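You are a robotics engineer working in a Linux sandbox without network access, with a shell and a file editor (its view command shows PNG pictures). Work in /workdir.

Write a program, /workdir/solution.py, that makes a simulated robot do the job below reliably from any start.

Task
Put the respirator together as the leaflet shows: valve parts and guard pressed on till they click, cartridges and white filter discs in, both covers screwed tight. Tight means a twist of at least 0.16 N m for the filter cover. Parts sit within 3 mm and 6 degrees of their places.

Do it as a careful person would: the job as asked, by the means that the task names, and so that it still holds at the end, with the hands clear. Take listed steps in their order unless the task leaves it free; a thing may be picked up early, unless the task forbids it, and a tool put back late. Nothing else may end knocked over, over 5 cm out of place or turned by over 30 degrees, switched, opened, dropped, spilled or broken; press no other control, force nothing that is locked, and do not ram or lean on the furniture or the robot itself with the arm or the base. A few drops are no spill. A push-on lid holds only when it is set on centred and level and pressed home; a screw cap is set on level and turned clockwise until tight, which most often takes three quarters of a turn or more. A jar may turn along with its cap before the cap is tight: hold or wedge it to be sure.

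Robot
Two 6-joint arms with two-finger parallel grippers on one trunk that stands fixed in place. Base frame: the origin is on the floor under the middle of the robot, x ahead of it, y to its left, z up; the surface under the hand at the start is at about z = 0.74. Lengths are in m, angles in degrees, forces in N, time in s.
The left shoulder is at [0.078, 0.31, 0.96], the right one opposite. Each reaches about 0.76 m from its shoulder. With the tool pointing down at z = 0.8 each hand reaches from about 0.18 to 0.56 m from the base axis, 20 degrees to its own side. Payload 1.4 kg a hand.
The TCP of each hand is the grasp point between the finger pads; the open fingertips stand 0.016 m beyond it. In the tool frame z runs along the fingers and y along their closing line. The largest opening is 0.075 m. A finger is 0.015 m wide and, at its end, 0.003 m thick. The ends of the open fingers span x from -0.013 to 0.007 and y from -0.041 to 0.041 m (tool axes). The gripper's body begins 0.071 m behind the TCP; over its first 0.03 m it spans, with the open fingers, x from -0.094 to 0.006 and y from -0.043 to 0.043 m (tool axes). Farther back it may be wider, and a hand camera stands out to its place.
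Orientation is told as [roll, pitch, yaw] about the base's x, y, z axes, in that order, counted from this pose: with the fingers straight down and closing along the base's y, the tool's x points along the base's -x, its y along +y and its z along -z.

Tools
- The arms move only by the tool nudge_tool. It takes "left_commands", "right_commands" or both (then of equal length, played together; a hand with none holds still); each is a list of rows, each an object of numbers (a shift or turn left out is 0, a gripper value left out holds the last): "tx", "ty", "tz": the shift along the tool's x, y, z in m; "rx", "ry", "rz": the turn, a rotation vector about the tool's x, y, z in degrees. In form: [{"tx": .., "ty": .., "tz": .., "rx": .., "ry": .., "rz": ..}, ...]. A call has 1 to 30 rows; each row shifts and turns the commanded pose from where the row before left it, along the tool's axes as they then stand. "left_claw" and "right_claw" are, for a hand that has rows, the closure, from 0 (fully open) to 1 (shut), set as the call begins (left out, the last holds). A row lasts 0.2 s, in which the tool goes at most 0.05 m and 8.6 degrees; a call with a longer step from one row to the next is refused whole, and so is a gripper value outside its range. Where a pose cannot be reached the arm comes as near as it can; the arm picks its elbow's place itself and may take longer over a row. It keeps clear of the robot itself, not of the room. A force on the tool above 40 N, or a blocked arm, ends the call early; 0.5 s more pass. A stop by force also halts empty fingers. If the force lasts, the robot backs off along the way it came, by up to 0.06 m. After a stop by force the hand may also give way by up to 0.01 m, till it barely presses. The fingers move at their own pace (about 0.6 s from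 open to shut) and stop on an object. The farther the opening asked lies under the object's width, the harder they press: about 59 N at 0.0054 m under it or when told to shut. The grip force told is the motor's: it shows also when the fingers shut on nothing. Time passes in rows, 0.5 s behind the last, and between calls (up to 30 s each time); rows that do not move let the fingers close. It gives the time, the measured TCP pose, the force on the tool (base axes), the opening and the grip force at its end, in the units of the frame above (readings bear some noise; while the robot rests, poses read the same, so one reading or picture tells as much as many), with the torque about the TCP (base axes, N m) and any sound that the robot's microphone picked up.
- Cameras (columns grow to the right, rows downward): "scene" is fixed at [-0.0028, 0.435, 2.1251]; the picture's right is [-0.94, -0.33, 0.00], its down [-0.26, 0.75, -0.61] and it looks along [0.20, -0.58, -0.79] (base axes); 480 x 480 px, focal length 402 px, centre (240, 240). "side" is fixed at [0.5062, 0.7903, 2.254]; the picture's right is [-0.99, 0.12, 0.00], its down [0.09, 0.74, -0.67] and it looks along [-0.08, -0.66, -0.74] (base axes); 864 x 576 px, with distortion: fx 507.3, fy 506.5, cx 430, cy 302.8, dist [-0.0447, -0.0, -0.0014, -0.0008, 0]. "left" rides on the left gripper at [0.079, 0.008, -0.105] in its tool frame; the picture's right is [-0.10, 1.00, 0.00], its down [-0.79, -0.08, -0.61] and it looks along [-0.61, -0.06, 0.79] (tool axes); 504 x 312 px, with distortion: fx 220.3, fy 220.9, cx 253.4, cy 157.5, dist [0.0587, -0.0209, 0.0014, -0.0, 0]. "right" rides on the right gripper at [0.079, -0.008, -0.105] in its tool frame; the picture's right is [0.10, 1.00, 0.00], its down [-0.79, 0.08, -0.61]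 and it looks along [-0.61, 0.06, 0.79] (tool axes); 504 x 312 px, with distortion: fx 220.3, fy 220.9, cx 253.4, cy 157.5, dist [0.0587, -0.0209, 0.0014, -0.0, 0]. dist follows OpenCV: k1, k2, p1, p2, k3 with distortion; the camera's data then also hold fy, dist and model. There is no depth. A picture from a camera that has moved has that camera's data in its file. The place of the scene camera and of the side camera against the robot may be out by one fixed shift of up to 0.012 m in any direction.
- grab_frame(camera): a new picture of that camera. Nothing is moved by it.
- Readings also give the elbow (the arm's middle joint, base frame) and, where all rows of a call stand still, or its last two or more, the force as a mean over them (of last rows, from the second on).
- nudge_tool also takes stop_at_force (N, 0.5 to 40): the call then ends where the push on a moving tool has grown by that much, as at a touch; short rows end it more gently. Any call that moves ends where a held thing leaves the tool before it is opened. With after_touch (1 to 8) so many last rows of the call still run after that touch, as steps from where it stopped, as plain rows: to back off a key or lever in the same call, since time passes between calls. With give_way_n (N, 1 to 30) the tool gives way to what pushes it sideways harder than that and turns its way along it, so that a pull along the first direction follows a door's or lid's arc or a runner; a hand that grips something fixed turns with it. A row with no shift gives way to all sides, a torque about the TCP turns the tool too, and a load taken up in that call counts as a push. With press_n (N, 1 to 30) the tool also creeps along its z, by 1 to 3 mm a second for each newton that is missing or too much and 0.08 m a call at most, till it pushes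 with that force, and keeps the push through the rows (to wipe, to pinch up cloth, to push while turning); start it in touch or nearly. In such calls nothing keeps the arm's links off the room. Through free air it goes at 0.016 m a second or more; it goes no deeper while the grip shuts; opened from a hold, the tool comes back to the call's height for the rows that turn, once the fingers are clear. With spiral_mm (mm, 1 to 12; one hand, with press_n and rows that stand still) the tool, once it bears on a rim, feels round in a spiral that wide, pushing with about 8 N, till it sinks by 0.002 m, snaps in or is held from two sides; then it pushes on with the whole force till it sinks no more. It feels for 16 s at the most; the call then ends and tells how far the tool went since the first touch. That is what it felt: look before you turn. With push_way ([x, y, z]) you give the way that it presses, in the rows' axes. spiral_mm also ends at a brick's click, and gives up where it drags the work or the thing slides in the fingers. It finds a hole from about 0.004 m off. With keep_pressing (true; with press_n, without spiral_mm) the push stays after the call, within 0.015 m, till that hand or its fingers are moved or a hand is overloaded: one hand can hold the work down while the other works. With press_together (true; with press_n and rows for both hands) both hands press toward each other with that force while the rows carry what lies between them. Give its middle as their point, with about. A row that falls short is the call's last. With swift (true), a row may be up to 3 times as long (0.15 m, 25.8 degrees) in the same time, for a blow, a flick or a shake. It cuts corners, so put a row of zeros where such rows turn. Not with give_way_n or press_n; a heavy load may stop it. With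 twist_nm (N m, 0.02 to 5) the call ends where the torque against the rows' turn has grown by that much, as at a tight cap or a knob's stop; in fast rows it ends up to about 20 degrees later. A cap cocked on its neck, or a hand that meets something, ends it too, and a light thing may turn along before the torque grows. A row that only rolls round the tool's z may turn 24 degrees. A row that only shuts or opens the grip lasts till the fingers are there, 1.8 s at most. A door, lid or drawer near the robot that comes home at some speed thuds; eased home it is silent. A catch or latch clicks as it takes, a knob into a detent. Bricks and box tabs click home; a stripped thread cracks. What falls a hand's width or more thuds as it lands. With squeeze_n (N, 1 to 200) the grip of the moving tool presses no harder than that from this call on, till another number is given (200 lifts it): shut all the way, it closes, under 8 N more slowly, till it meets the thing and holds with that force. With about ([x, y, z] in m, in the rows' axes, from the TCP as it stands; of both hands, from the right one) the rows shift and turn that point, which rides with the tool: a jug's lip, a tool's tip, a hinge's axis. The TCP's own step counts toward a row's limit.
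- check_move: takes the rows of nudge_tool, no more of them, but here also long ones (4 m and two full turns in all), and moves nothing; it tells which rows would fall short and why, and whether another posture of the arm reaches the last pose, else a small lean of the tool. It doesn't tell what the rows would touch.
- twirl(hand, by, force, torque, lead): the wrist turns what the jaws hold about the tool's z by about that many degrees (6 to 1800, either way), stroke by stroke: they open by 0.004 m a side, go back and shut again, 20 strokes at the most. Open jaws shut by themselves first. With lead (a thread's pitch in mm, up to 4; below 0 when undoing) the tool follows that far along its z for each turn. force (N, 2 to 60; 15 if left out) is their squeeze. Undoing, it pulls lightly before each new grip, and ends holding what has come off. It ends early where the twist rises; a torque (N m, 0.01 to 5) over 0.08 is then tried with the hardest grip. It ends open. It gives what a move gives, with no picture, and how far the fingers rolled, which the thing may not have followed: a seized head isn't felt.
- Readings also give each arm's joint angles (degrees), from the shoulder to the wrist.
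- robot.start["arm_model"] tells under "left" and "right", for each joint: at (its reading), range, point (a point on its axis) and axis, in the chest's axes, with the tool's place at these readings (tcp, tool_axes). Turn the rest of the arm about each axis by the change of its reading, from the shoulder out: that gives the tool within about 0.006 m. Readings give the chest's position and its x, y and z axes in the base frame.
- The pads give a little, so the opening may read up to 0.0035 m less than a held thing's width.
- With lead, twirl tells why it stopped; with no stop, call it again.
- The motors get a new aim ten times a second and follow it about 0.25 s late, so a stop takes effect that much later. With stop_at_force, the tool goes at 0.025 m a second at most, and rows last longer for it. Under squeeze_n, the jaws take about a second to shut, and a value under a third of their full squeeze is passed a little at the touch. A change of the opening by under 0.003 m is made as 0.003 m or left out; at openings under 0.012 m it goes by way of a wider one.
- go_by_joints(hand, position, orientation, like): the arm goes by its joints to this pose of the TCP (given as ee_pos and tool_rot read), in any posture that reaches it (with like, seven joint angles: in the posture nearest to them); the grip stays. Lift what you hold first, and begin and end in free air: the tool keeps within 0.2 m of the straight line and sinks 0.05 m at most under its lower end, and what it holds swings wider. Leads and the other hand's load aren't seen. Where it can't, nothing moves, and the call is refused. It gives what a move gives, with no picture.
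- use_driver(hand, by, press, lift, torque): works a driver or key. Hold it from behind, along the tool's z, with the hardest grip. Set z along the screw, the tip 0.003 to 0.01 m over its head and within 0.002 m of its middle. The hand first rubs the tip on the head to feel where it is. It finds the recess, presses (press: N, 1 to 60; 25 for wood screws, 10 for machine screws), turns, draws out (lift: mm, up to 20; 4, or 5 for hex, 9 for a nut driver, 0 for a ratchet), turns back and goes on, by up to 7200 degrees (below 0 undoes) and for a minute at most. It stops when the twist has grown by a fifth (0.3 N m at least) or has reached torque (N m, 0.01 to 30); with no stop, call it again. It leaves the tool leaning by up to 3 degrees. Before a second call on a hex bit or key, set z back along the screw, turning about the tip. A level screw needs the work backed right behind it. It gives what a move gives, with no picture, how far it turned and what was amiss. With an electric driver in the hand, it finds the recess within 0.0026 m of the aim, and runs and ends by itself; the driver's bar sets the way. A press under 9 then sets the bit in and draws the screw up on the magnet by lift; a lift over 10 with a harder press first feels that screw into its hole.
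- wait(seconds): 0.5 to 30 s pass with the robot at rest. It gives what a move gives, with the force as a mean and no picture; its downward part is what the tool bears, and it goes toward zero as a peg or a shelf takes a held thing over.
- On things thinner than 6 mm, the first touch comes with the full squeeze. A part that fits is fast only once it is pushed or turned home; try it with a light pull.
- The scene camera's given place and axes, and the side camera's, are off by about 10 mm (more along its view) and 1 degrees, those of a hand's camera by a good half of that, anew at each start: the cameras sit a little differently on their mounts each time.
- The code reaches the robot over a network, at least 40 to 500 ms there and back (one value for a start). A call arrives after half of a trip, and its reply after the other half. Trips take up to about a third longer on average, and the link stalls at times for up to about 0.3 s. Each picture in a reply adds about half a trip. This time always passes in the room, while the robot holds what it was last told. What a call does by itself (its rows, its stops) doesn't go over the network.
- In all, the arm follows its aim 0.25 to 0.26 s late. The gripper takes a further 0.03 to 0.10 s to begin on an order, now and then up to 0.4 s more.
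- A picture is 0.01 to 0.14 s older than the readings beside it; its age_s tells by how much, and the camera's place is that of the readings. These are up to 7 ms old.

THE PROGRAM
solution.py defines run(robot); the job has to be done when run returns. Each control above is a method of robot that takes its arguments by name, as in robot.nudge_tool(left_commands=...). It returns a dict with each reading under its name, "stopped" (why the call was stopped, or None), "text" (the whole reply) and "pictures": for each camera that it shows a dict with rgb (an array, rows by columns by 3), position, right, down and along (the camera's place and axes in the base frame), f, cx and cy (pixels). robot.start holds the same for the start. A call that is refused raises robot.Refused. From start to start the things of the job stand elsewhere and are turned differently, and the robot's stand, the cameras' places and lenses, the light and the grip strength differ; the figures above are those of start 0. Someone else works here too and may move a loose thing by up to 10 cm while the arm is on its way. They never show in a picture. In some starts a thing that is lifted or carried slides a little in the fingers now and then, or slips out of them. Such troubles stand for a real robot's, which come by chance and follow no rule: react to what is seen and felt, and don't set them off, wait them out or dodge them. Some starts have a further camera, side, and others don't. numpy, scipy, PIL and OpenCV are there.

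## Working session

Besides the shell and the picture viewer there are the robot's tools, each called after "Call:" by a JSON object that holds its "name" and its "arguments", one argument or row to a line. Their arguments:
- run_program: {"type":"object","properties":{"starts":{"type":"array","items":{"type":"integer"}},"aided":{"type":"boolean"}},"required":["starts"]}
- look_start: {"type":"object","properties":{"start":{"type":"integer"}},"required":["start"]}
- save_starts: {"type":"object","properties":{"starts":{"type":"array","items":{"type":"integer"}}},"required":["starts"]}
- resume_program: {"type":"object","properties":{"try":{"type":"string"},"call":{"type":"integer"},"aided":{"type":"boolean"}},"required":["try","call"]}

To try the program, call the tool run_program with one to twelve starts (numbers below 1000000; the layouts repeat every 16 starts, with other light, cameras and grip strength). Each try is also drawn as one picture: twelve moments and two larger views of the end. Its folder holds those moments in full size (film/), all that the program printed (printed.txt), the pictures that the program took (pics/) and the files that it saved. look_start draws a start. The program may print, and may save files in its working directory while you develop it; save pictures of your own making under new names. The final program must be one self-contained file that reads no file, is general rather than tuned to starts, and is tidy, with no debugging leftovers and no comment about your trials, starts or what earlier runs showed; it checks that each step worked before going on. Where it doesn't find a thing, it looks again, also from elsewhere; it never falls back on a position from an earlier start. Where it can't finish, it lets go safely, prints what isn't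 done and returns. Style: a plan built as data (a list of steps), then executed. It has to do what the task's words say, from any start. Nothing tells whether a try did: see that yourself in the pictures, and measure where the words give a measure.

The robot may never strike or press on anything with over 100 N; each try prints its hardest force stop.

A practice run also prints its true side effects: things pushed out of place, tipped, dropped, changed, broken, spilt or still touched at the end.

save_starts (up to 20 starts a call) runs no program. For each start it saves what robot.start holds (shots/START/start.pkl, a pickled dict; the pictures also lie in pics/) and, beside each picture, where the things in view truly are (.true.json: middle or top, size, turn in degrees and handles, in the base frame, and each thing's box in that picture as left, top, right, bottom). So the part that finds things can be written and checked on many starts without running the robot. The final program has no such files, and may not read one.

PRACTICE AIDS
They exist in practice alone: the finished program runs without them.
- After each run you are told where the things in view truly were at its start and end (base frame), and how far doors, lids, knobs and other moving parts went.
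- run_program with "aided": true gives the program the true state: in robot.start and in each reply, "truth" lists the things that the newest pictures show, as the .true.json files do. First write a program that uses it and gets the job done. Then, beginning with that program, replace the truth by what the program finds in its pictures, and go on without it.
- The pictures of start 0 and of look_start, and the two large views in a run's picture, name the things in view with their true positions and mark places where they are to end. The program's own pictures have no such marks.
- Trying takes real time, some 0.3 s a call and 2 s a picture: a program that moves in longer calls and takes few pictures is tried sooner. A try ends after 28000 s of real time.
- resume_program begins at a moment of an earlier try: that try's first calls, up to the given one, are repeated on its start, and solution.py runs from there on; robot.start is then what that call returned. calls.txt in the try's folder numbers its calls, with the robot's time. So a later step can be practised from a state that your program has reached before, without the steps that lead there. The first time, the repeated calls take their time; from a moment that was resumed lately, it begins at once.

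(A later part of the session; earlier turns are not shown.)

```bash
cd /workdir; cat src/i_job.py
```

```text
# ---------------------------------------------------------------- handling the parts

CREEP = doubt(0.4, 0.4)                         # how a held part may shift between two looks
SLIDE = doubt((1, 1, 0.15), (0.2, 0.2, 1))      # how the facepiece may slide when it is touched
PRESS_FORCES = (9, 14, 19, 24, 28, 32, 35, 38)
CLICKING = ("seat", "orange", "guard", "blue")
# Where to try a part that does not go in: so many mm outward from the arm, and to the left.
TRIALS = ((0, 0), (0, 0), (-1.1, 0), (1.1, 0), (0, 1.3), (0, -1.3), (-1.6, 1.5), (-1.6, -1.5), (1.6, 1.5), (1.6, -1.5))
THREAD, PITCH = 720 * DEG, 3 * MM
TIGHT_TWIST = 0.3                               # N m, well over the 0.16 asked for
TIGHT_HEIGHT = 69.5                             # mm, of the foot of a cover that is screwed home


def has_lost(arm):
    return arm.held and arm.tool.opening < 0.3 * HANDLING[arm.held.kind].width * MM


def watch(scene, arm, *parts):
    """Looks how the held part sits, and whether these others are still about where they were thought to be."""
    if has_lost(arm):
        raise Trouble(f"the {NAMES[arm.held.kind]} has slipped out")
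    if arm.held:
        arm.held.loosen(CREEP)
    shown = scene.look(arm)
    for part in parts + (arm.held,):
        found = scene.view.found.get(part)
        if found is None or shown[part] is None or shown[part] and found.mean() > 0.66:
            continue
        before, held = scene.belief.snapshot(), part is arm.held
        (part if held else part.parent or part).loosen(doubt(3, 5) if held else doubt((4, 4, 0.3), (0.3, 0.3, 5)))
        if not scene.view.measure(part, least=0.72 if held else 0.58, count=1.15 * found.sum()):
            scene.belief.restore(before)
            if held and not shown[part]:
                continue
            if found.mean() < 0.4 and not shown[part]:
                raise Trouble(f"the {NAMES[part.kind]} has moved")
        part.missed = 0


def take_aim(scene, arm, thing, aim, point, within):
    """Looks and turns the wrist by turns, until the shoulder alone would swing a point of the hand to the aim."""
    for _ in range(4):
        watch(scene, arm, thing)
        if arm.line_up(aim(), point, within):
            return


def come_round(scene, grip):
    """From just above a part, comes down round it and grips it. Fingers that land on it go up and try anew."""
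    arm, part, how = grip.arm, grip.part, grip.how
    clear = how.top - how.low
    for _ in range(3):
        arm.trim(grip_pose(grip, clear + 5), TIP, 1.5 * MM, 3 * MM, tries=4)
        take_aim(scene, arm, part, lambda: grip_pose(grip, clear - 1), TIP, min(how.gap / 4, 1.2) * MM)
        arm.sink(grip_pose(grip, clear - 2), TIP)
        for up in np.linspace(clear - 2, 0, int((clear - 2) / 8) + 2)[1:]:
            if arm.trim(grip_pose(grip, up), TIP, MM, (3 if up else 1.2) * MM, tries=3 if up else 5)[2] < -4 * MM:
                break
        watch(scene, arm, part)
        if norm(arm.miss(grip_pose(grip), TIP)) < 3.5 * MM:
            arm.send(still=9, opening=0, squeeze_n=how.squeeze)
            if not 0.35 * how.width < arm.tool.opening / MM < how.width + 4:
                break
            return
    part.missed += 1
    raise Trouble("the fingers do not get round the " + NAMES[part.kind])


def take(scene, grip):
    """Goes to a part, grips it and lifts it."""
    arm, part, how = grip.arm, grip.part, grip.how
    scene.park(scene.arms[OTHER[arm.hand]])
    arm.release = min((how.width + 2 * how.gap) * MM, FULL_OPENING)
    arm.travel(grip_pose(grip), opening=arm.release)
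    watch(scene, arm, part)
    for up, pace in ((35, 1), (8, 0.3)):
        arm.line(short_of(grip, up), pace=pace)
        watch(scene, arm, part)
    come_round(scene, grip)
    part.hand_to(arm.tool)
    part.loosen(doubt((0.7, 1.5, 0.7), 3 if how.width < 35 else 1))
    arm.held, part.site = part, None
    watch(scene, arm)
    arm.rise(arm.tool.pose.t[2] + 0.055, pace=0.4)
    watch(scene, arm)


def let_go(scene, arm, opening, onto):
    arm.relax()
    part, arm.held, arm.release = arm.held, None, opening
    part.hand_to(onto)
    arm.send(still=5, opening=opening)


def put_down(scene, arm, pose, z=HOVER_Z):
    """Sets the held part down on the board, with the hand at this pose."""
    part, inward = arm.held, np.r_[arm.pivot - pose.t[:2], 0] / arm.distance(pose.t)
    pose = max((pose.shifted(inward * way * MM) for way in range(0, 21, 4)),
               key=lambda each: min(arm.slack(each.shifted(12 * MM * UP)), 1))
    arm.travel(pose, z, pace=0.6)
    watch(scene, arm)
    arm.line(pose.shifted(12 * MM * UP), pace=0.5)
    watch(scene, arm)
    for up in (5, 0, -3):
        arm.trim(pose.shifted(up * MM * UP), TIP, 1.5 * MM, tries=3)
    let_go(scene, arm, arm.release, None)
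    part.loosen(doubt(3, 12 if abs(part.pose.R[2, 2]) < 0.99 else 4))
    scene.level(part, BOARD_Z)
    arm.rise()
    watch(scene, arm, part)


def unload(scene, arm, taker):
    """Frees a hand: the facepiece goes back to its place, another part to where 'taker' reaches it."""
    if arm.held is scene.face:
        put_down(scene, arm, scene.face_stood @ scene.face.local.inv(), arm.tool.pose.t[2])
    else:
        put_down(scene, arm, holding(arm, arm.held.local, *choose_rest(scene, arm, taker)))


def free_hands(scene):
    """Puts down what a hand still holds, after looking for what has moved."""
    for arm in scene.arms.values():
        if arm.held:
            if arm.held is not scene.face:
                scene.survey([part for part in scene.belief.parts if part.parent is None])
            unload(scene, arm, arm)


def make_handy(scene, sites, limit):
    """Moves the facepiece to where the arms reach these sites with ease."""
    for _ in range(3):
        shift = choose_shift(scene, sites, limit)
        if not shift:
            return
        grip, goal = shift
        scene.face_stood = scene.face.pose
        take(scene, grip)
        put_down(scene, grip.arm, goal @ scene.face.local.inv(), grip.arm.tool.pose.t[2])


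def place_on(scene, part, site):
    """How far a part is off the axis of a site, and the height of its foot, in mm."""
    off = (part.against(scene.face)[0].t - SITES[site]) / MM
    return norm(off[:2]), off[2]


def lower_in(scene, arm, site):
    """Brings the held part over a site and lowers it until it rests there."""
    part, face = arm.held, scene.face
    how = HANDLING[part.kind]
    near, inside = min(how.above, how.entry + 5), max(how.entry - 3, how.seated - 1)

    def at(z, aside=(0, 0)):
        point = face.pose(SITES[site] + UP * z * MM)
        return holding(arm, part.local, point + rot(UP * arm.bearing(point)) @ [*aside, 0] * MM)

    def descend(start, end, aside=(0, 0)):
        for z in np.linspace(start, end, int(np.ceil((start - end) / 5)) + 1)[1:]:
            miss = arm.trim(at(z, aside), part.local.t, 0.7 * MM, (2 if z > how.seated else 1) * MM, tries=3)
            watch(scene, arm, face)
            if miss[2] < -3 * MM:
                return

    arm.travel(at(how.above))
    watch(scene, arm, face)
    for up, pace in ((20, 1), (6, 0.25)):
        arm.line(arm.over(at((how.entry + how.seated) / 2), part.local.t, at(how.above + up)(part.local.t)), pace=pace)
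        watch(scene, arm, face)
    if part.missed > 2:
        raise Trouble(f"the {NAMES[part.kind]} has slipped")
    if how.above > near:
        arm.trim(at(how.above + 1), part.local.t, over=2.5 * MM)
        watch(scene, arm, face)
        descend(how.above, near + 4)
    for aside in TRIALS:
        arm.trim(at(near, aside), part.local.t, 2 * MM, 2.5 * MM, tries=4)
        take_aim(scene, arm, face, lambda: at(how.entry, aside), part.local.t, 0.45 * MM)
        arm.sink(at(inside), part.local.t)
        watch(scene, arm, face)
        if part.kind == "white":
            return
        if place_on(scene, part, site)[1] < how.entry - 1:
            descend(max(inside, how.seated), how.seated)
        for command in [arm.pushing(arm.tool.q, part.local.t, -force * UP) for force in (3, 5)]:
            arm.send_exactly(command)
        face.loosen(0.4 * SLIDE)
        watch(scene, arm, face)
        if place_on(scene, part, site)[1] < how.seated + how.leeway:
            return
        arm.relax()
    raise Trouble(f"the {NAMES[part.kind]} does not go into its place")


def press_home(scene, arm, site):
    """Pushes harder and harder until it clicks. The push slants toward the facepiece's middle, lest it tip."""
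    part, clicks = arm.held, scene.clicks
    if HANDLING[part.kind].squeeze < 20:
        arm.send(still=5, opening=0, squeeze_n=20)
    q, start = arm.tool.q, arm.tool.pose.t
    way = -UP - 0.2 * scene.face.pose.R @ SITES[site] / norm(SITES[site]) * (site in CUPS)
    force = 5
    for more in PRESS_FORCES:
        stop = arm.send([arm.pushing(q, part.local.t, way * each) for each in np.linspace(force, more, 4)[1:]],
                        still=3, may_stop=True)
        force = more * (not stop)
        if stop or scene.clicks > clicks or norm(arm.tool.pose.t - start) > 0.025:
            break
    if force:
        arm.send([arm.pushing(q, part.local.t, way * each) for each in np.linspace(force, 0, 6)[1:]], still=2, may_stop=True)
    scene.face.loosen(3 * SLIDE)
    if scene.clicks == clicks:
        raise Trouble(f"the {NAMES[part.kind]} did not click")


def sweep(arm, start, centre, angle, push=0, step=STROKE_STEP, **options):
    """Turns the hand from a pose about the upright through a point, pushing down with so many N."""
    q, lag, commands = arm.tool.q, 0, []
    for part in np.linspace(0, angle, int(np.ceil(abs(angle) / step - 0.01)) + 1)[1:]:
        turn = rot(UP * part)
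        before, q = q, arm.tool.joints_for(Pose(centre + turn @ (start.t - centre), turn @ start.R))[0]
        lag = np.clip(lag + 2 * (q - before), -JOINT_LAG, JOINT_LAG)
        commands.append(arm.pushing(q + lag, TIP, -push * UP))
    return arm.send(commands, still=2, pace=1.12, **options)


def catch_thread(scene, arm, site):
    """An easy grip lets the cover settle level; after a first little turn it stays on."""
    cover = arm.held
    arm.send(still=4, opening=0, squeeze_n=TURNING.squeeze)
    cover.loosen(doubt(0.7, 2))
    watch(scene, arm, scene.face)
    cover.turned = 44 * DEG
    sweep(arm, arm.tool.pose, cover.pose.t, -cover.turned, push=4, step=4 * DEG)
    scene.face.loosen(doubt((2, 2, 0.15), (0.2, 0.2, 3)))


def disown(part, why):
    """Takes it that a part only lies loose on the facepiece."""
    part.hand_to(None)
    part.loosen(doubt(4, 6))
    part.site = None
    raise Trouble(f"the {NAMES[part.kind]} {why}")


def leave_on(scene, arm, site):
    """Lets go of the part at a site and checks that it sits there."""
    part, face = arm.held, scene.face
    how = HANDLING[part.kind]
    let_go(scene, arm, min((how.width + 10) * MM, FULL_OPENING), face)
    seated = Pose(SITES[site] + UP * how.seated * MM, turn_onto(part.local.R[:, 2], UP) @ part.local.R)
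    part.restart(seated, doubt((3, 3, 0.4) if part.kind == "white" else (0.6, 0.6, 3), 2), face)
    face.loosen(SLIDE)
    part.site, part.missed = site, 0
    watch(scene, arm, face)
    arm.rise()
    watch(scene, arm, face)
    off, height = place_on(scene, part, site)
    if part.kind in CLICKING:
        part.restart(seated, doubt(0, 0), face)
    elif part.missed > 1 or off > 2.4 or height > how.seated + how.leeway:
        disown(part, "does not sit in its place")
    elif part.kind == "cover":
        part.restart(seated, doubt((0.2, 0.2, 0.7), 0.2), face)
    else:
        part.restart(Pose([*part.local.t[:2], seated.t[2]]), doubt(0, 0), face)
    part.firm = part.kind != "cover"


def fit(scene, step):
    """Fits one part of a kind, or at least brings it nearer to that."""
    free = [site for site in step.sites if all(part.kind != step.kind for part in scene.fitted(site))]
    free_hands(scene)
    scene.survey([part for part in scene.parts if not part.site and (part.seen or part.kind in (step.kind, "facepiece"))])
    scene.settle()
    make_handy(scene, step.sites, 0.5 if any(part.kind == "white" and part.site for part in scene.parts) else 0.468)
    grip = choose_grip(scene, [part for part in scene.parts if part.kind == step.kind and not part.site], free)[0]
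    take(scene, grip)
    arm, part, how = grip.arm, grip.part, grip.how
    axis = part.local.R[:, 2]
    handy = part.missed < 3 and abs(axis[1]) < 0.2 and -3 < np.arctan2(-axis[0], -axis[2]) / DEG < how.steepest + 5
    sites = [site for site in free if handy and serves(scene, arm, part.local, how, site) > 0]
    if not sites:
        places = np.array([scene.face.pose(SITES[site]) for site in free])
        return unload(scene, arm, min(scene.arms.values(), key=lambda each: each.distance(places).min()))
    site = min(sites, key=lambda site: arm.distance(scene.face.pose(SITES[site])))
    scene.park(scene.arms[OTHER[arm.hand]])
    lower_in(scene, arm, site)
    if step.finish:
        step.finish(scene, arm, site)
    leave_on(scene, arm, site)


def leave_fork(scene, holder):
    """Draws a hand that lies low and flat back before it rises."""
    pose = holder.tool.pose
    if pose.R[2, 2] > -0.75 and pose.t[2] < HOVER_Z - 0.03 and not holder.held:
        back = -pose.R[:, 2] * [1, 1, 0]
        holder.send([Pose(0.05 * back / norm(back) + 0.015 * UP) @ holder.command], pace=0.3, may_stop=True)


def set_fork(scene, holder, fork, cover):
    """Slides a hand's open fingers round a cover from the side, without gripping it."""
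    holder.release = FULL_OPENING
    holder.travel(fork_pose(scene, *fork, 60), opening=FULL_OPENING)
    for back, pace in ((60, 0.7), (30, 0.4), (12, 0.2), (0, 0.2)):
        holder.line(fork_pose(scene, *fork, back), pace=pace)
        if back:
            watch(scene, holder, cover)
        holder.line_up(fork_pose(scene, *fork, back), TIP, 0.8 * MM, holder.tool.pose.R[:, 1:2].T)
    if norm(holder.miss(fork_pose(scene, *fork), TIP)) > 12 * MM:
        raise Trouble("the fork does not get round the cover")


def steady(holder):
    """Closes the fork lightly, so that the facepiece does not rock, and its white discs hop, when the other
    hand lets go."""
    holder.send(still=5, opening=0, squeeze_n=2, may_stop=True)


def stroke(scene, strokes, cover, other, undo=False):
    """Grips a cover, turns it, lets go and rises. Returns the angle, and how often the twist ended it."""
    arm, holder, face = strokes.arm, strokes.holder, scene.face
    first, last = (strokes.last, strokes.first) if undo else (strokes.first, strokes.last)
    grip = Grip(0, arm, cover, None, TURNING, first, strokes.lean)
    ready = grip_pose(grip, TURNING.top - TURNING.low + 9)
    back = rotvec(arm.tool.pose.R @ ready.R.T)[2]
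    if abs(back) > 10 * DEG:
        turn, centre = rot(UP * back), ready(TIP)
        sweep(arm, Pose(centre + turn @ (ready.t - centre), turn @ ready.R), centre, -back, step=8 * DEG)
    arm.line(short_of(grip, 9), pace=0.4)
    watch(scene, arm, cover)
    come_round(scene, grip)
    hard = undo or cover.turned + first - last > THREAD - 20 * DEG
    if hard:
        arm.send(still=4, opening=0, squeeze_n=30)
        holder.send(still=3, opening=FULL_OPENING)      # a closed fork would undo the other cover
    start, gripped, forked = arm.tool.pose, cover.against(arm.tool)[0], other.against(holder.tool)[0]
    angle, stops, turn, step = 0, 0, last - first, STROKE_STEP
    while stops < 2 and abs(turn) > 15 * DEG:
        stop = sweep(arm, arm.tool.pose, arm.tool.pose(gripped.t), turn, 4, step, may_stop=True,
                     **{} if undo else {"twist_nm": TIGHT_TWIST})
        arm.relax()
        angle = -rotvec(arm.tool.pose.R @ start.R.T)[2]
        if "torque" not in str(stop):
            stops = 0
            break
        stops, turn, step = stops + 1, max(last - first + angle, -30 * DEG), 2 * DEG
    cover.turned += angle
    cover.loosen(doubt((0, 0, abs(angle) / (2 * np.pi) * PITCH / MM), 0))
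    face.loosen(doubt((8, 8, 0.5), (0.5, 0.5, 6)))
    scene.belief.observe(cover, arm.tool, gripped, np.eye(6)[:2] / MM)
    scene.belief.observe(other, holder.tool, forked, np.eye(6)[1:2] / (4 * MM))
    if hard:
        steady(holder)
    arm.send(still=4, opening=FULL_OPENING)
    clear = arm.tool.pose
    for up in (8, 16, 25):
        arm.trim(clear.shifted(UP * up * MM), TIP, 2 * MM, 4 * MM, tries=2)
    return angle, stops


def tighten(scene, step):
    """Screws a cover on, stroke by stroke, while the other hand keeps the facepiece from turning along."""
    free_hands(scene)
    scene.survey([scene.face] + scene.covers)
    plans = [(choose_strokes(scene, cover.site), cover) for cover in scene.covers if not cover.tight]
    if not any(plan[0] for plan in plans):
        make_handy(scene, CUPS, 0.44)
        raise Trouble("the facepiece had to be moved for the hands to get at the cover")
    strokes, cover = min((plan for plan in plans if plan[0]), key=lambda plan: plan[0].score)
    arm, holder, other = strokes.arm, strokes.holder, next(each for each in scene.covers if each is not cover)
    scene.park(holder)
    arm.release = FULL_OPENING
    arm.travel(at_site(scene, cover.site, TURNING_Z, strokes.first, strokes.lean), opening=FULL_OPENING)
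    watch(scene, arm, cover, other)
    set_fork(scene, holder, strokes.fork, other)
    steady(holder)
    stops = 0
    while stops < 2:
        if cover.turned > THREAD + 400 * DEG:
            disown(cover, "has not caught its thread")
        angle, stopped = stroke(scene, strokes, cover, other)
        if not stopped and angle < 15 * DEG:
            raise Trouble("the hand does not turn")
        stops = stopped and stopped + stops * (angle < 25 * DEG)
    watch(scene, arm, cover)
    if place_on(scene, cover, cover.site)[1] > TIGHT_HEIGHT + 3.5:
        for _ in range(int(cover.turned / (strokes.first - strokes.last)) + 2):
            stroke(scene, strokes, cover, other, undo=True)
        disown(cover, "was cocked")
    cover.restart(Pose(SITES[cover.site] + UP * TIGHT_HEIGHT * MM), doubt((0.2, 0.2, 0.7), 0.2), scene.face)
    cover.tight = True
    arm.rise()
    holder.send(still=4, opening=FULL_OPENING)
    scene.level(scene.face, BOARD_Z)
    leave_fork(scene, holder)
    scene.park(holder)


def recover(scene):
    """Brings both hands into free air, holding only what they still have."""
    scene.face.loosen(3 * SLIDE)
    for arm in sorted(scene.arms.values(), key=lambda arm: arm.tool.pose.R[2, 2]):
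        if has_lost(arm):
            arm.held.hand_to(None)
            arm.held.seen, arm.held = 0, None
        if not arm.held and arm.tool.pose.t[2] < HOVER_Z - 0.012:
            arm.send(still=5, opening=arm.release, may_stop=True)
        leave_fork(scene, arm)
        arm.rise()


# ---------------------------------------------------------------- the job

def find(scene, step):
    scene.board, scene.ground = find_furniture(scene.survey([scene.face], least=2 * len(LOOKOUTS)))
    scene.survey(scene.parts)


def done(scene, step):
    if step.skill is find:
        return scene.board is not None
    fitted = [part for part in scene.parts if part.kind == step.kind and part.site]
    return sum(part.tight or step.skill is fit for part in fitted) >= step.count


Step = namedtuple("Step", "text skill kind sites count finish", defaults=(None,) * 4)
PLAN = [
    Step("find the facepiece and the parts", find),
    Step("press the valve seat into the small port", fit, "seat", PORT, 1, press_home),
    Step("press the orange disc onto the seat's pin", fit, "orange", PORT, 1, press_home),
    Step("press the guard on", fit, "guard", PORT, 1, press_home),
    Step("press a blue disc onto the pin in one cup", fit, "blue", CUPS, 1, press_home),
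    Step("press a blue disc onto the pin in the other cup", fit, "blue", CUPS, 2, press_home),
    Step("put one cartridge in", fit, "cartridge", CUPS, 1),
    Step("put the other cartridge in", fit, "cartridge", CUPS, 2),
    Step("lay a white disc on one cartridge", fit, "white", CUPS, 1),
    Step("lay a white disc on the other cartridge", fit, "white", CUPS, 2),
    Step("set one cover on", fit, "cover", CUPS, 1, catch_thread),
    Step("set the other cover on", fit, "cover", CUPS, 2, catch_thread),
    Step("screw one cover tight", tighten, "cover", CUPS, 1),
    Step("screw the other cover tight", tighten, "cover", CUPS, 2),
]
TRIES = 10


def attempt(scene, text, skill, *arguments):
    try:
        skill(scene, *arguments)
    except (Trouble, scene.robot.Refused) as trouble:
        print(f"{text}: {trouble}")
        return False
    return True


def run(robot):
    scene, tries = Scene(robot), dict.fromkeys(PLAN, 0)
    while True:
        step = next((step for step in PLAN if not done(scene, step)), None)
        if step is None or tries[step] == TRIES:
            break
        tries[step] += 1
        if not attempt(scene, step.text, step.skill, step):
            any(attempt(scene, "get clear", recover) for _ in range(3))
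    for arm in scene.arms.values():
        for _ in range(3):
            if arm.held:
                attempt(scene, "put down what is in hand", unload, arm, arm)
        attempt(scene, "draw back", Scene.park, arm)
    left = [step.text for step in PLAN if not done(scene, step)]
    if scene.pops:
        left.append("keep the valve parts clicked in (one was heard to pop)")
    print("Not done: " + "; ".join(left) if left else "The respirator is put together.")
```

```bash
cd /workdir; cat src/a_geom.py src/b_shapes.py src/c_filter.py
```

```text
"""Puts the respirator together as its leaflet shows.

The hand cameras find the parts by colour and pattern and measure them by fitting
their outlines. One Kalman filter holds the parts' poses together with the errors of
the arms and cameras, so each picture also tells where the fingers truly are.
The job is the list PLAN at the end of this file; run() works through it.
"""
from collections import namedtuple
from itertools import product

import cv2
import numpy as np
from scipy.ndimage import gaussian_filter1d
from scipy.spatial import cKDTree
from scipy.spatial.transform import Rotation

MM = 0.001
DEG = np.pi / 180
UP = np.array([0.0, 0.0, 1.0])
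HANDS = ("left", "right")
SIDE = {"left": 1, "right": -1}
OTHER = {"left": "right", "right": "left"}


# ---------------------------------------------------------------- poses

def norm(v):
    return float(np.linalg.norm(v))


def skew(v):
    return np.array([[0, -v[2], v[1]], [v[2], 0, -v[0]], [-v[1], v[0], 0]])


def rot(v):
    """The rotation matrix of a rotation vector."""
    angle = norm(v)
    if angle < 1e-12:
        return np.eye(3)
    k = skew(np.asarray(v) / angle)
    return np.eye(3) + np.sin(angle) * k + (1 - np.cos(angle)) * k @ k


def rotvec(matrix):
    return Rotation.from_matrix(matrix).as_rotvec()


def turn_onto(a, b):
    """The least rotation that takes the unit vector a to the unit vector b."""
    axis = np.cross(a, b)
    return rot(axis / max(norm(axis), 1e-12) * np.arctan2(norm(axis), a @ b))


class Pose:
    """A rigid motion: a rotation R, then a shift t."""

    def __init__(self, t=(0, 0, 0), R=None):
        self.t = np.array(t, float)
        self.R = np.eye(3) if R is None else R

    def __matmul__(self, other):
        return Pose(self.t + self.R @ other.t, self.R @ other.R)

    def __call__(self, points):
        return np.asarray(points) @ self.R.T + self.t

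    def inv(self):
        return Pose(-self.R.T @ self.t, self.R.T)

    def shifted(self, shift):
        return Pose(self.t + shift, self.R)

    def nudged(self, step):
        """Shifted by step[:3] and turned about its own origin by step[3:]."""
        return Pose(self.t + step[:3], rot(step[3:]) @ self.R)

    def step_to(self, other):
        return np.r_[other.t - self.t, rotvec(other.R @ self.R.T)]


POINTING_DOWN = np.diag([-1.0, 1.0, -1.0])


def tool_axes(heading, lean):
    """Fingers down, leaning by 'lean' toward the compass direction 'heading'."""
    return rot(UP * heading) @ rot([0, -lean, 0]) @ POINTING_DOWN


# ---------------------------------------------------------------- the arms' geometry

JOINT_ZERO = np.array([0, 0, 90, 0, 90, 0]) * DEG
JOINT_LOW = np.array([-148, -88, 2, -88, 2, -118]) * DEG
JOINT_HIGH = np.array([173, 118, 175, 88, 178, 118]) * DEG
JOINT_POINTS = np.array([[0.06, 0, 0], [0.08, 0, 0], [0.08, 0, 0.264],
                         [0.325, 0, 0.324], [0.399, 0, 0.324], [0.4343, 0, 0.324]])
TCP_AT_ZERO = Pose([0.5653, 0, 0.28], np.array([[0.0, 0, 1], [0, 1, 0], [-1, 0, 0]]))
UPPER_ARM = 0.264
FOREARM = np.hypot(0.245, 0.06)
FOREARM_SLANT = np.arctan2(0.06, 0.245)


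def arm_base(hand):
    return np.array([0, 0.3 * SIDE[hand], 0.96])


def forward(hand, q):
    """The tool's pose, its Jacobian and the joints' places at the joint angles q."""
    s = SIDE[hand]
    axes = np.array([[0, 0, -s], [0, 1, 0], [0, 1, 0], [0, 1, 0], [0, 0, s], [-s, 0, 0]], float)
    link = Pose(arm_base(hand))
    points, ways = [], []
    for point, axis, angle in zip(JOINT_POINTS, axes, q - JOINT_ZERO):
        points.append(link(point))
        ways.append(link.R @ axis)
        turn = rot(axis * angle)
        link = link @ Pose(point - turn @ point, turn)
    tool = link @ TCP_AT_ZERO
    points, ways = np.array(points), np.array(ways)
    return tool, np.vstack([np.cross(ways, tool.t - points).T, ways.T]), points


def inverse(hand, tool):
    """The joint angles (elbow up) for a tool pose, and how much stretch the arm has left."""
    s = SIDE[hand]
    flange = tool @ TCP_AT_ZERO.inv()
    wrist = flange(JOINT_POINTS[4]) - arm_base(hand) - JOINT_POINTS[0]
    azimuth = np.arctan2(wrist[1], wrist[0])
    axes = rot(-UP * azimuth) @ flange.R
    pitch = np.arctan2(-axes[2, 0], axes[0, 0])
    swing = np.arcsin(np.clip(axes[1, 0], -1, 1))
    roll = np.arctan2(-axes[1, 2], axes[1, 1])
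    out = np.hypot(wrist[0], wrist[1]) - 0.02 - 0.074 * np.cos(pitch)
    up = wrist[2] + 0.074 * np.sin(pitch)
    span = np.hypot(out, up)
    bend = np.arccos(np.clip((span ** 2 - UPPER_ARM ** 2 - FOREARM ** 2) / (2 * UPPER_ARM * FOREARM), -1, 1))
    shoulder = np.arctan2(out, up) - np.arctan2(FOREARM * np.sin(bend), UPPER_ARM + FOREARM * np.cos(bend))
    elbow = bend - np.pi / 2 + FOREARM_SLANT
    q = np.array([-s * azimuth, shoulder, elbow, pitch - shoulder - elbow, s * swing, -s * roll])
    return q + JOINT_ZERO, UPPER_ARM + FOREARM - span


def read_pose(reply, hand):
    turn = Rotation.from_euler("xyz", reply[hand + "_tool_rot"], degrees=True).as_matrix()
    return Pose(reply[hand + "_ee_pos"], turn @ POINTING_DOWN)



# ---------------------------------------------------------------- the things' shapes

TABLE_Z, BOARD_Z, STAND_Z = 0.740, 0.748, 0.7565
BOARD_HALF = np.array([0.15, 0.33])
BOARD_STANDS = (((-0.095, 0.075), 0.021), ((-0.05, 0.265), 0.02), ((-0.05, -0.265), 0.02))   # places and radii
LEAFLET_LEAN = 34 * DEG
BODY_FRONT, BODY_TOP = 0.17, 0.853
BODY_DECK = np.array([*product(np.linspace(-0.1, BODY_FRONT, 18), np.linspace(-0.45, 0.45, 46), [BODY_TOP])])

# Each stuff with the mix of red, green and blue that falls off at its border.
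# Where two stuffs meet, the one listed first tells what to look for.
DARK = (-0.33, -0.33, -0.33)
STUFFS = {"b": (-1, 0, 1),        # blue
          "o": (1, -1, 0),        # orange
          "t": (-1, 0.5, 0.5),    # teal
          "r": DARK,              # the cartridge's rings and the seat's holes
          "c": (0.6, -0.5, -0.6),  # the cartridge's brown band
          "w": (-0.35, 0, 0.95),  # white, and bright metal
          "n": DARK,              # inside the facepiece's tubes
          "k": DARK,              # black
          "d": (-1, 0, 0.5),      # the facepiece's grey dome
          "x": (0, 0, 0)}         # anything else
ELSE = len(STUFFS) - 1
CONTRAST = np.array(list(STUFFS.values()), np.float32)


class Lathe:
    """A turned solid. Its profile lists (radius, height) in mm, with a stuff for each stretch;
    'rims' are the corners and 'walls' the stretches that show as outlines; 'fine' rims show only from near."""

    def __init__(self, profile, stuffs, rims=(), walls=(), at=(0, 0, 0), stretch=1.0, fine=()):
        self.profile = np.array(profile, float) * MM
        self.stuffs = np.array([list(STUFFS).index(s) for s in stuffs])
        self.rims, self.walls, self.fine = list(rims), walls, list(fine)
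        self.at = np.array(at, float) * MM
        self.scale = np.array([1, stretch, 1])
        self.r0, self.z0 = self.profile[:-1].T
        run, rise = np.diff(self.profile, axis=0).T
        self.rise = np.where(rise == 0, 1e-6, rise)
        self.slope = run / self.rise

    def hit(self, eye, rays):
        """How far along each ray it is met first, and the stuff there."""
        c, d = (eye - self.at) / self.scale, rays / self.scale
        radius, growth = self.r0 + self.slope * (c[2] - self.z0), self.slope * d[:, 2:]
        a = (d[:, :2] ** 2).sum(1, keepdims=True) - growth ** 2
        b = d[:, :2] @ c[:2, None] - radius * growth
        with np.errstate(all="ignore"):
            root = np.sqrt(b ** 2 - a * (c[:2] @ c[:2] - radius ** 2))
            t = np.stack([(-b - root) / a, (root - b) / a])
            share = (c[2] + t * d[:, 2:] - self.z0) / self.rise
            t = np.where((t > 0) & (share >= 0) & (share <= 1), t, np.inf).min(0)
        return t.min(1), self.stuffs[t.argmin(1)]

    def outline(self, eye, spacing):
        """Points on its rims and silhouettes as seen from the eye, with their tangents."""
        points, tangents = [np.zeros((0, 3))], [np.zeros((0, 3))]
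        near = spacing < 5 * MM * np.sqrt(abs(eye[2]) / norm(eye))
        for radius, z in self.profile[self.rims + self.fine if near else self.rims]:
            a = np.linspace(0, 2 * np.pi, int(np.clip(2 * np.pi * radius / spacing, 10, 72)), False)
            points.append(np.c_[radius * np.cos(a), radius * np.sin(a), z + 0 * a])
            tangents.append(np.c_[-np.sin(a), np.cos(a), 0 * a])
        c = eye - self.at
        for i in self.walls:
            cosine = (self.r0[i] + self.slope[i] * (c[2] - self.z0[i])) / max(np.hypot(c[0], c[1]), 1e-6)
            count = int(np.clip(abs(self.rise[i]) / spacing, 1, 12))
            up = (np.arange(count) + 0.5) / count * self.rise[i]
            for side in (1, -1) if abs(cosine) < 1 else ():
                a = np.arctan2(c[1], c[0]) + side * np.arccos(cosine)
                along = np.array([self.slope[i] * np.cos(a), self.slope[i] * np.sin(a), 1])
                points.append([self.r0[i] * np.cos(a), self.r0[i] * np.sin(a), self.z0[i]] + np.outer(up, along))
                tangents.append(np.tile(along, (count, 1)))
        return np.vstack(points) + self.at, np.vstack(tangents)


def valve_disc(radius, stuff):
    return [Lathe([(0, 11.4), (6.3, 11.4), (6.3, 0.8), (radius, 0.8), (radius, 0), (0, 0)], stuff * 5, [1, 3, 4], [1])]


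def drum(radius, low, high, stuffs):
    return [Lathe([(0, high), (radius, high), (radius, low), (0, low)], stuffs, [1, 2], [1])]


def mound(radius, height, at, stretch):
    a = np.array([90, 60, 35, 15, 0]) * DEG
    profile = np.c_[radius * np.cos(a), height * np.sin(a)].tolist() + [(radius, -at[2])]
    return Lathe(profile, "ddddd", at=at, stretch=stretch)


CUP_AT = [np.array([48.0, 10.3, 78.0]), np.array([-48.0, 10.3, 78.0])]
PORT_AT = np.array([0, -51.7, 56.6])
PORT, CUPS = ("port",), ("first cup", "second cup")
SITES = {site: at * [MM, MM, 0] for site, at in zip(PORT + CUPS, [PORT_AT] + CUP_AT)}
RUBBER, KNOB = ("orange", "blue"), 12.6 * MM
RING_RADII = (5, 10, 15, 20, 24.45)
SHAPES = {
    "facepiece": [Lathe([(0, -26), (30.6, -26), (30.6, 0), (31.2, 0), (31.2, -26.2), (27, -26.3), (15, -58)],
                        "nnkkkk", [2, 3, 4], [3], at) for at in CUP_AT]
    + [Lathe([(0, -7), (12.6, -7), (12.6, 0), (16.2, 0), (16.2, -6.4), (19.5, -6.4), (19.5, -25), (19.5, -45)],
             "nnkkkkk", [2, 3, 5], [3, 5], PORT_AT),
       mound(56.4, 35.3, (0, -15.5, 13.5), 0.93), mound(38.4, 56.8, (0, 15.8, 1.6), 1.42)],
    "seat": [Lathe([(0, 22), (2.7, 22), (2.7, 14), (15.1, 14), (15.1, 5), (11.5, 5), (11.5, 0), (0, 0)],
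                   "w" * 7, [3, 4, 6], [3, 5])]
    + [Lathe([(0, 14.05), (2.8, 14.05)], "r", [1], at=(8.5 * np.cos(a), 8.5 * np.sin(a), 0))
       for a in np.arange(6) * 60 * DEG],
    "orange": valve_disc(13.5, "o"),
    "guard": drum(19.65, 0, 32.6, "kkk"),
    "blue": valve_disc(15.9, "b"),
    "cartridge": [Lathe([(0, 26)] + [(r + d, 26) for r in RING_RADII for d in (-1, 1)]
                        + [(28.5, 26), (28.9, 24.2), (28.9, 2), (28.9, 0), (0, 0)],
                        "wr" * 5 + "wwcwx", range(11, 14), [12], fine=range(3, 11))],
    "white": drum(28.2, -0.9, 3.2, "www"),
    "cover": [Lathe([(0, 31.9), (25.4, 31.9), (34.7, 31.9), (34.7, 0), (31.5, 0)], "xttt", [1, 2, 3], [2])],
}
RADIUS = {"facepiece": 0.085, "seat": 0.015, "orange": 0.0135, "guard": 0.02, "blue": 0.016,
          "cartridge": 0.029, "white": 0.0285, "cover": 0.035}
HEIGHT = {"facepiece": 0.078, "seat": 0.022, "orange": 0.012, "guard": 0.034, "blue": 0.012,
          "cartridge": 0.026, "white": 0.006, "cover": 0.033}
# Discs that cover the facepiece seen from above: centre and radius in mm, and whether it stands on them.
FOOTPRINT = [((0, -13, 0), 56, True), ((0, 35, 0), 36, True), (PORT_AT, 20, False)] + [(at, 35, False) for at in CUP_AT]
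NAMES = {"facepiece": "facepiece", "seat": "valve seat", "orange": "orange valve disc", "guard": "valve guard",
         "blue": "blue valve disc", "cartridge": "cartridge", "white": "white filter disc", "cover": "filter cover"}

# The right hand's two fingers in mm, with y counted outward from the finger's inner face:
# the edges that its camera sees, and the other corners.
FINGER_EDGES = np.array([
    [[-30.14, 0.25, -13.63], [-7.53, -0.04, 13.23], [3.88, 0.17, 14.04], [5.58, 2.04, 13.04],
     [4.61, 7.58, -13.64], [4.44, 19.8, -42.6]],
    [[-26.88, 0.38, -10.78], [-6.53, -0.04, 13.73], [5.0, 0.05, 14.33], [5.84, 1.87, 13.45],
     [6.6, 6.54, -14.96], [7.72, 17.55, -43.87]]])
FINGER_BACK = np.array([[-59, 0, -47], [-59, 10, -47], [6, 0, -66], [6, 24, -66], [6, 22, -48], [-59, 0, -66]])


def finger_points(hand, which, opening, corners):
    """Corners of a finger in the tool's frame."""
    points = np.array(corners) * MM + [0, opening / 2, 0]
    return points * [1, (1 - 2 * which) * SIDE[hand], 1]


def box(low, high):
    return np.array([[x, y, z] for x in (low[0], high[0]) for y in (low[1], high[1]) for z in (low[2], high[2])]) * MM


def hand_hulls(hand, opening):
    """Convex lumps that make up a hand, in the tool's frame: fingers, carriage, rail, motor and camera."""
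    lumps = []
    for which, edges in enumerate(FINGER_EDGES):
        lumps.append(finger_points(hand, which, opening, np.vstack([edges[:5], [[6, 0, -14]]])))
        lumps.append(finger_points(hand, which, opening, np.vstack([edges[[0, 4, 5]], [[6, 0, -14]], FINGER_BACK])))
    half = opening / 2 / MM + 26
    return lumps + [box((-88, -half, -75), (6, half, -47)), box((-94, -43, -101), (6, 43, -66)),
                    box((-74, -30, -170), (-14, 30, -101)), box((66, -24, -133), (101, 24, -100))]


def filled(lump, steps=5):
    """Points all over a convex lump."""
    i, j = np.triu_indices(len(lump), 1)
    shares = np.arange(1, steps)[:, None, None] / steps
    return np.vstack([lump, (lump[i] * shares + lump[j] * (1 - shares)).reshape(-1, 3)])

# ---------------------------------------------------------------- what is known, and how well

JOINT_PLAY = np.array([0.15, 0, 0, 0, 0.08, 0.06]) * DEG
JOINT_DOUBT = np.array([1.5, 3, 3, 3, 1.5, 4]) * DEG


def doubt(shift_mm, turn_deg):
    """Six standard deviations; each argument is one number or three."""
    return np.r_[np.ones(3) * shift_mm * MM, np.ones(3) * turn_deg * DEG]


DRIFT = doubt(1.2, 0.2)


def camera_mount(hand):
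    s = -SIDE[hand]
    axes = np.array([[0.098 * s, 0.995, 0], [-0.787, 0.077 * s, -0.612], [-0.609, 0.060 * s, 0.791]])
    return Pose([0.079, -0.008 * s, -0.105], Rotation.from_matrix(axes.T).as_matrix())


def carried(jacobian, offset):
    """The Jacobian of a frame that rides at this offset on another."""
    return np.vstack([jacobian[:3] - skew(offset) @ jacobian[3:], jacobian[3:]])


def turned(R, jacobian):
    return np.vstack([R @ jacobian[:3], R @ jacobian[3:]])


class Frame:
    """Something whose pose against its parent (None: the base) is estimated."""

    def __init__(self, belief, pose, sigmas, parent=None):
        self.belief, self.local, self.parent = belief, pose, parent
        self.slot = belief.enrol(self, sigmas)

    def correct(self, step):
        self.local = self.local.nudged(step)

    @property
    def pose(self):
        return self.parent.pose @ self.local if self.parent else self.local

    def locate(self):
        """Its pose in the base frame, and how that changes with the filter's state."""
        base, jacobian = self.parent.locate() if self.parent else (Pose(), self.belief.blank())
        pose = base @ self.local
        jacobian = carried(jacobian, pose.t - base.t)
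        jacobian[:, self.slot] += turned(base.R, np.eye(6))
        return pose, jacobian

    def against(self, frame):
        """The same in another frame's axes."""
        pose, jacobian = self.locate()
        if frame is None:
            return pose, jacobian
        base, other = frame.locate()
        return base.inv() @ pose, turned(base.R.T, jacobian - carried(other, pose.t - base.t))

    def spread(self, frame=None):
        jacobian = self.against(frame)[1]
        return jacobian @ self.belief.cov @ jacobian.T

    def hand_to(self, parent):
        """From now on it rides on another parent."""
        self.local, jacobian = self.against(parent)
        self.parent = parent
        change = np.eye(len(self.belief.cov))
        change[self.slot] = jacobian
        self.belief.cov = change @ self.belief.cov @ change.T

    def loosen(self, sigmas):
        """It may have moved by about this much along its parent's axes."""
        self.belief.cov[self.slot, self.slot] += np.diag(sigmas ** 2)

    def restart(self, pose, sigmas, parent=None):
        self.local, self.parent = pose, parent
        self.belief.cov[self.slot, :] = self.belief.cov[:, self.slot] = 0
        self.loosen(sigmas)


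class Tool(Frame):
    """Where a hand truly is: its joints' readings, their offsets, their play and a slow drift."""

    def __init__(self, belief, hand, q):
        self.belief, self.hand, self.parent = belief, hand, None
        self.slot = belief.enrol(self, np.r_[JOINT_DOUBT, DRIFT])
        self.q, self.play, self.error = q, np.zeros(6), np.zeros(12)
        self.opening = 0.075
        self.camera = Frame(belief, camera_mount(hand), doubt(5, 0.6), self)

    def correct(self, step):
        self.error = self.error + step

    @property
    def pose(self):
        return forward(self.hand, self.q + self.error[:6] - self.play)[0].nudged(self.error[6:])

    def locate(self):
        pose, by_joint, _ = forward(self.hand, self.q + self.error[:6] - self.play)
        jacobian = self.belief.blank()
        jacobian[:, self.slot] = np.hstack([by_joint, np.eye(6)])
        return pose.nudged(self.error[6:]), jacobian

    def loosen(self, sigmas):
        self.belief.cov[self.slot, self.slot] += np.diag(np.r_[np.zeros(6), sigmas ** 2])

    def moved_to(self, q):
        kept = np.exp(-norm(q - self.q) / 0.8)
        self.play = np.clip(self.play + q - self.q, -JOINT_PLAY, JOINT_PLAY)
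        self.q = q
        drift = slice(self.slot.start + 6, self.slot.stop)
        self.error[6:] *= kept
        self.belief.cov[drift, :] *= kept
        self.belief.cov[:, drift] *= kept
        self.loosen(DRIFT * np.sqrt(1 - kept ** 2))

    def joints_for(self, pose):
        """What the joints read when the hand is truly at this pose, and the stretch left."""
        q, stretch = inverse(self.hand, pose.nudged(-self.error[6:]))
        return q - self.error[:6] + self.play, stretch


class Part(Frame):
    """A part of the respirator; its frame lies in the middle of its foot."""

    def __init__(self, belief, kind):
        super().__init__(belief, Pose(), np.zeros(6))
        self.kind = kind
        self.seen = 0       # in how many pictures since it was found; 0 while its place is unknown
        self.missed = 0     # in how many pictures in a row it should have shown, and did not
        self.site = None    # where on the facepiece it has been fitted
        self.firm = False   # whether it is done with, and counts as a piece of the facepiece
        self.turned = 0.0   # how far it has been screwed on
        self.tight = False

    @property
    def middle(self):
        return self.pose(UP * HEIGHT[self.kind] / 2)

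    @property
    def squash(self):
        """The matrix by which the fingers flatten it."""
        if self.kind not in RUBBER or not isinstance(self.parent, Tool):
            return np.eye(3)
        closing = self.local.R[1]
        return np.eye(3) - np.clip(1 - self.parent.opening / KNOB, 0, 0.8) * np.outer(closing, closing)


class Belief:
    """An extended Kalman filter over all frames."""

    def __init__(self):
        self.cov = np.zeros((0, 0))
        self.frames = []

    @property
    def parts(self):
        """The parts whose places are known."""
        return [frame for frame in self.frames if isinstance(frame, Part) and frame.seen]

    def snapshot(self):
        return self.cov.copy(), [dict(vars(frame)) for frame in self.frames]

    def restore(self, snapshot):
        self.cov = snapshot[0]
        for frame, state in zip(self.frames, snapshot[1]):
            vars(frame).update(state)

    def blank(self):
        return np.zeros((6, len(self.cov)))

    def enrol(self, frame, sigmas):
        slot = slice(len(self.cov), len(self.cov) + len(sigmas))
        self.cov = np.pad(self.cov, (0, len(sigmas)))
        self.cov[slot, slot] = np.diag(sigmas ** 2)
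        self.frames.append(frame)
        return slot

    def observe(self, thing, frame, pose, rows, values=0.0):
        """Takes in that rows @ (the step from 'pose' to the thing's pose in the frame) = values, give or take 1."""
        total = np.zeros(len(self.cov))
        for _ in range(2):
            now, jacobian = thing.against(frame)
            H = rows @ jacobian
            gain = np.linalg.solve(H @ self.cov @ H.T + np.eye(len(H)), H @ self.cov).T
            step = gain @ (values - rows @ pose.step_to(now) + H @ total) - total
            for each in self.frames:
                each.correct(step[each.slot])
            total += step
        rest = np.eye(len(self.cov)) - gain @ H
        self.cov = rest @ self.cov @ rest.T + gain @ gain.T
```

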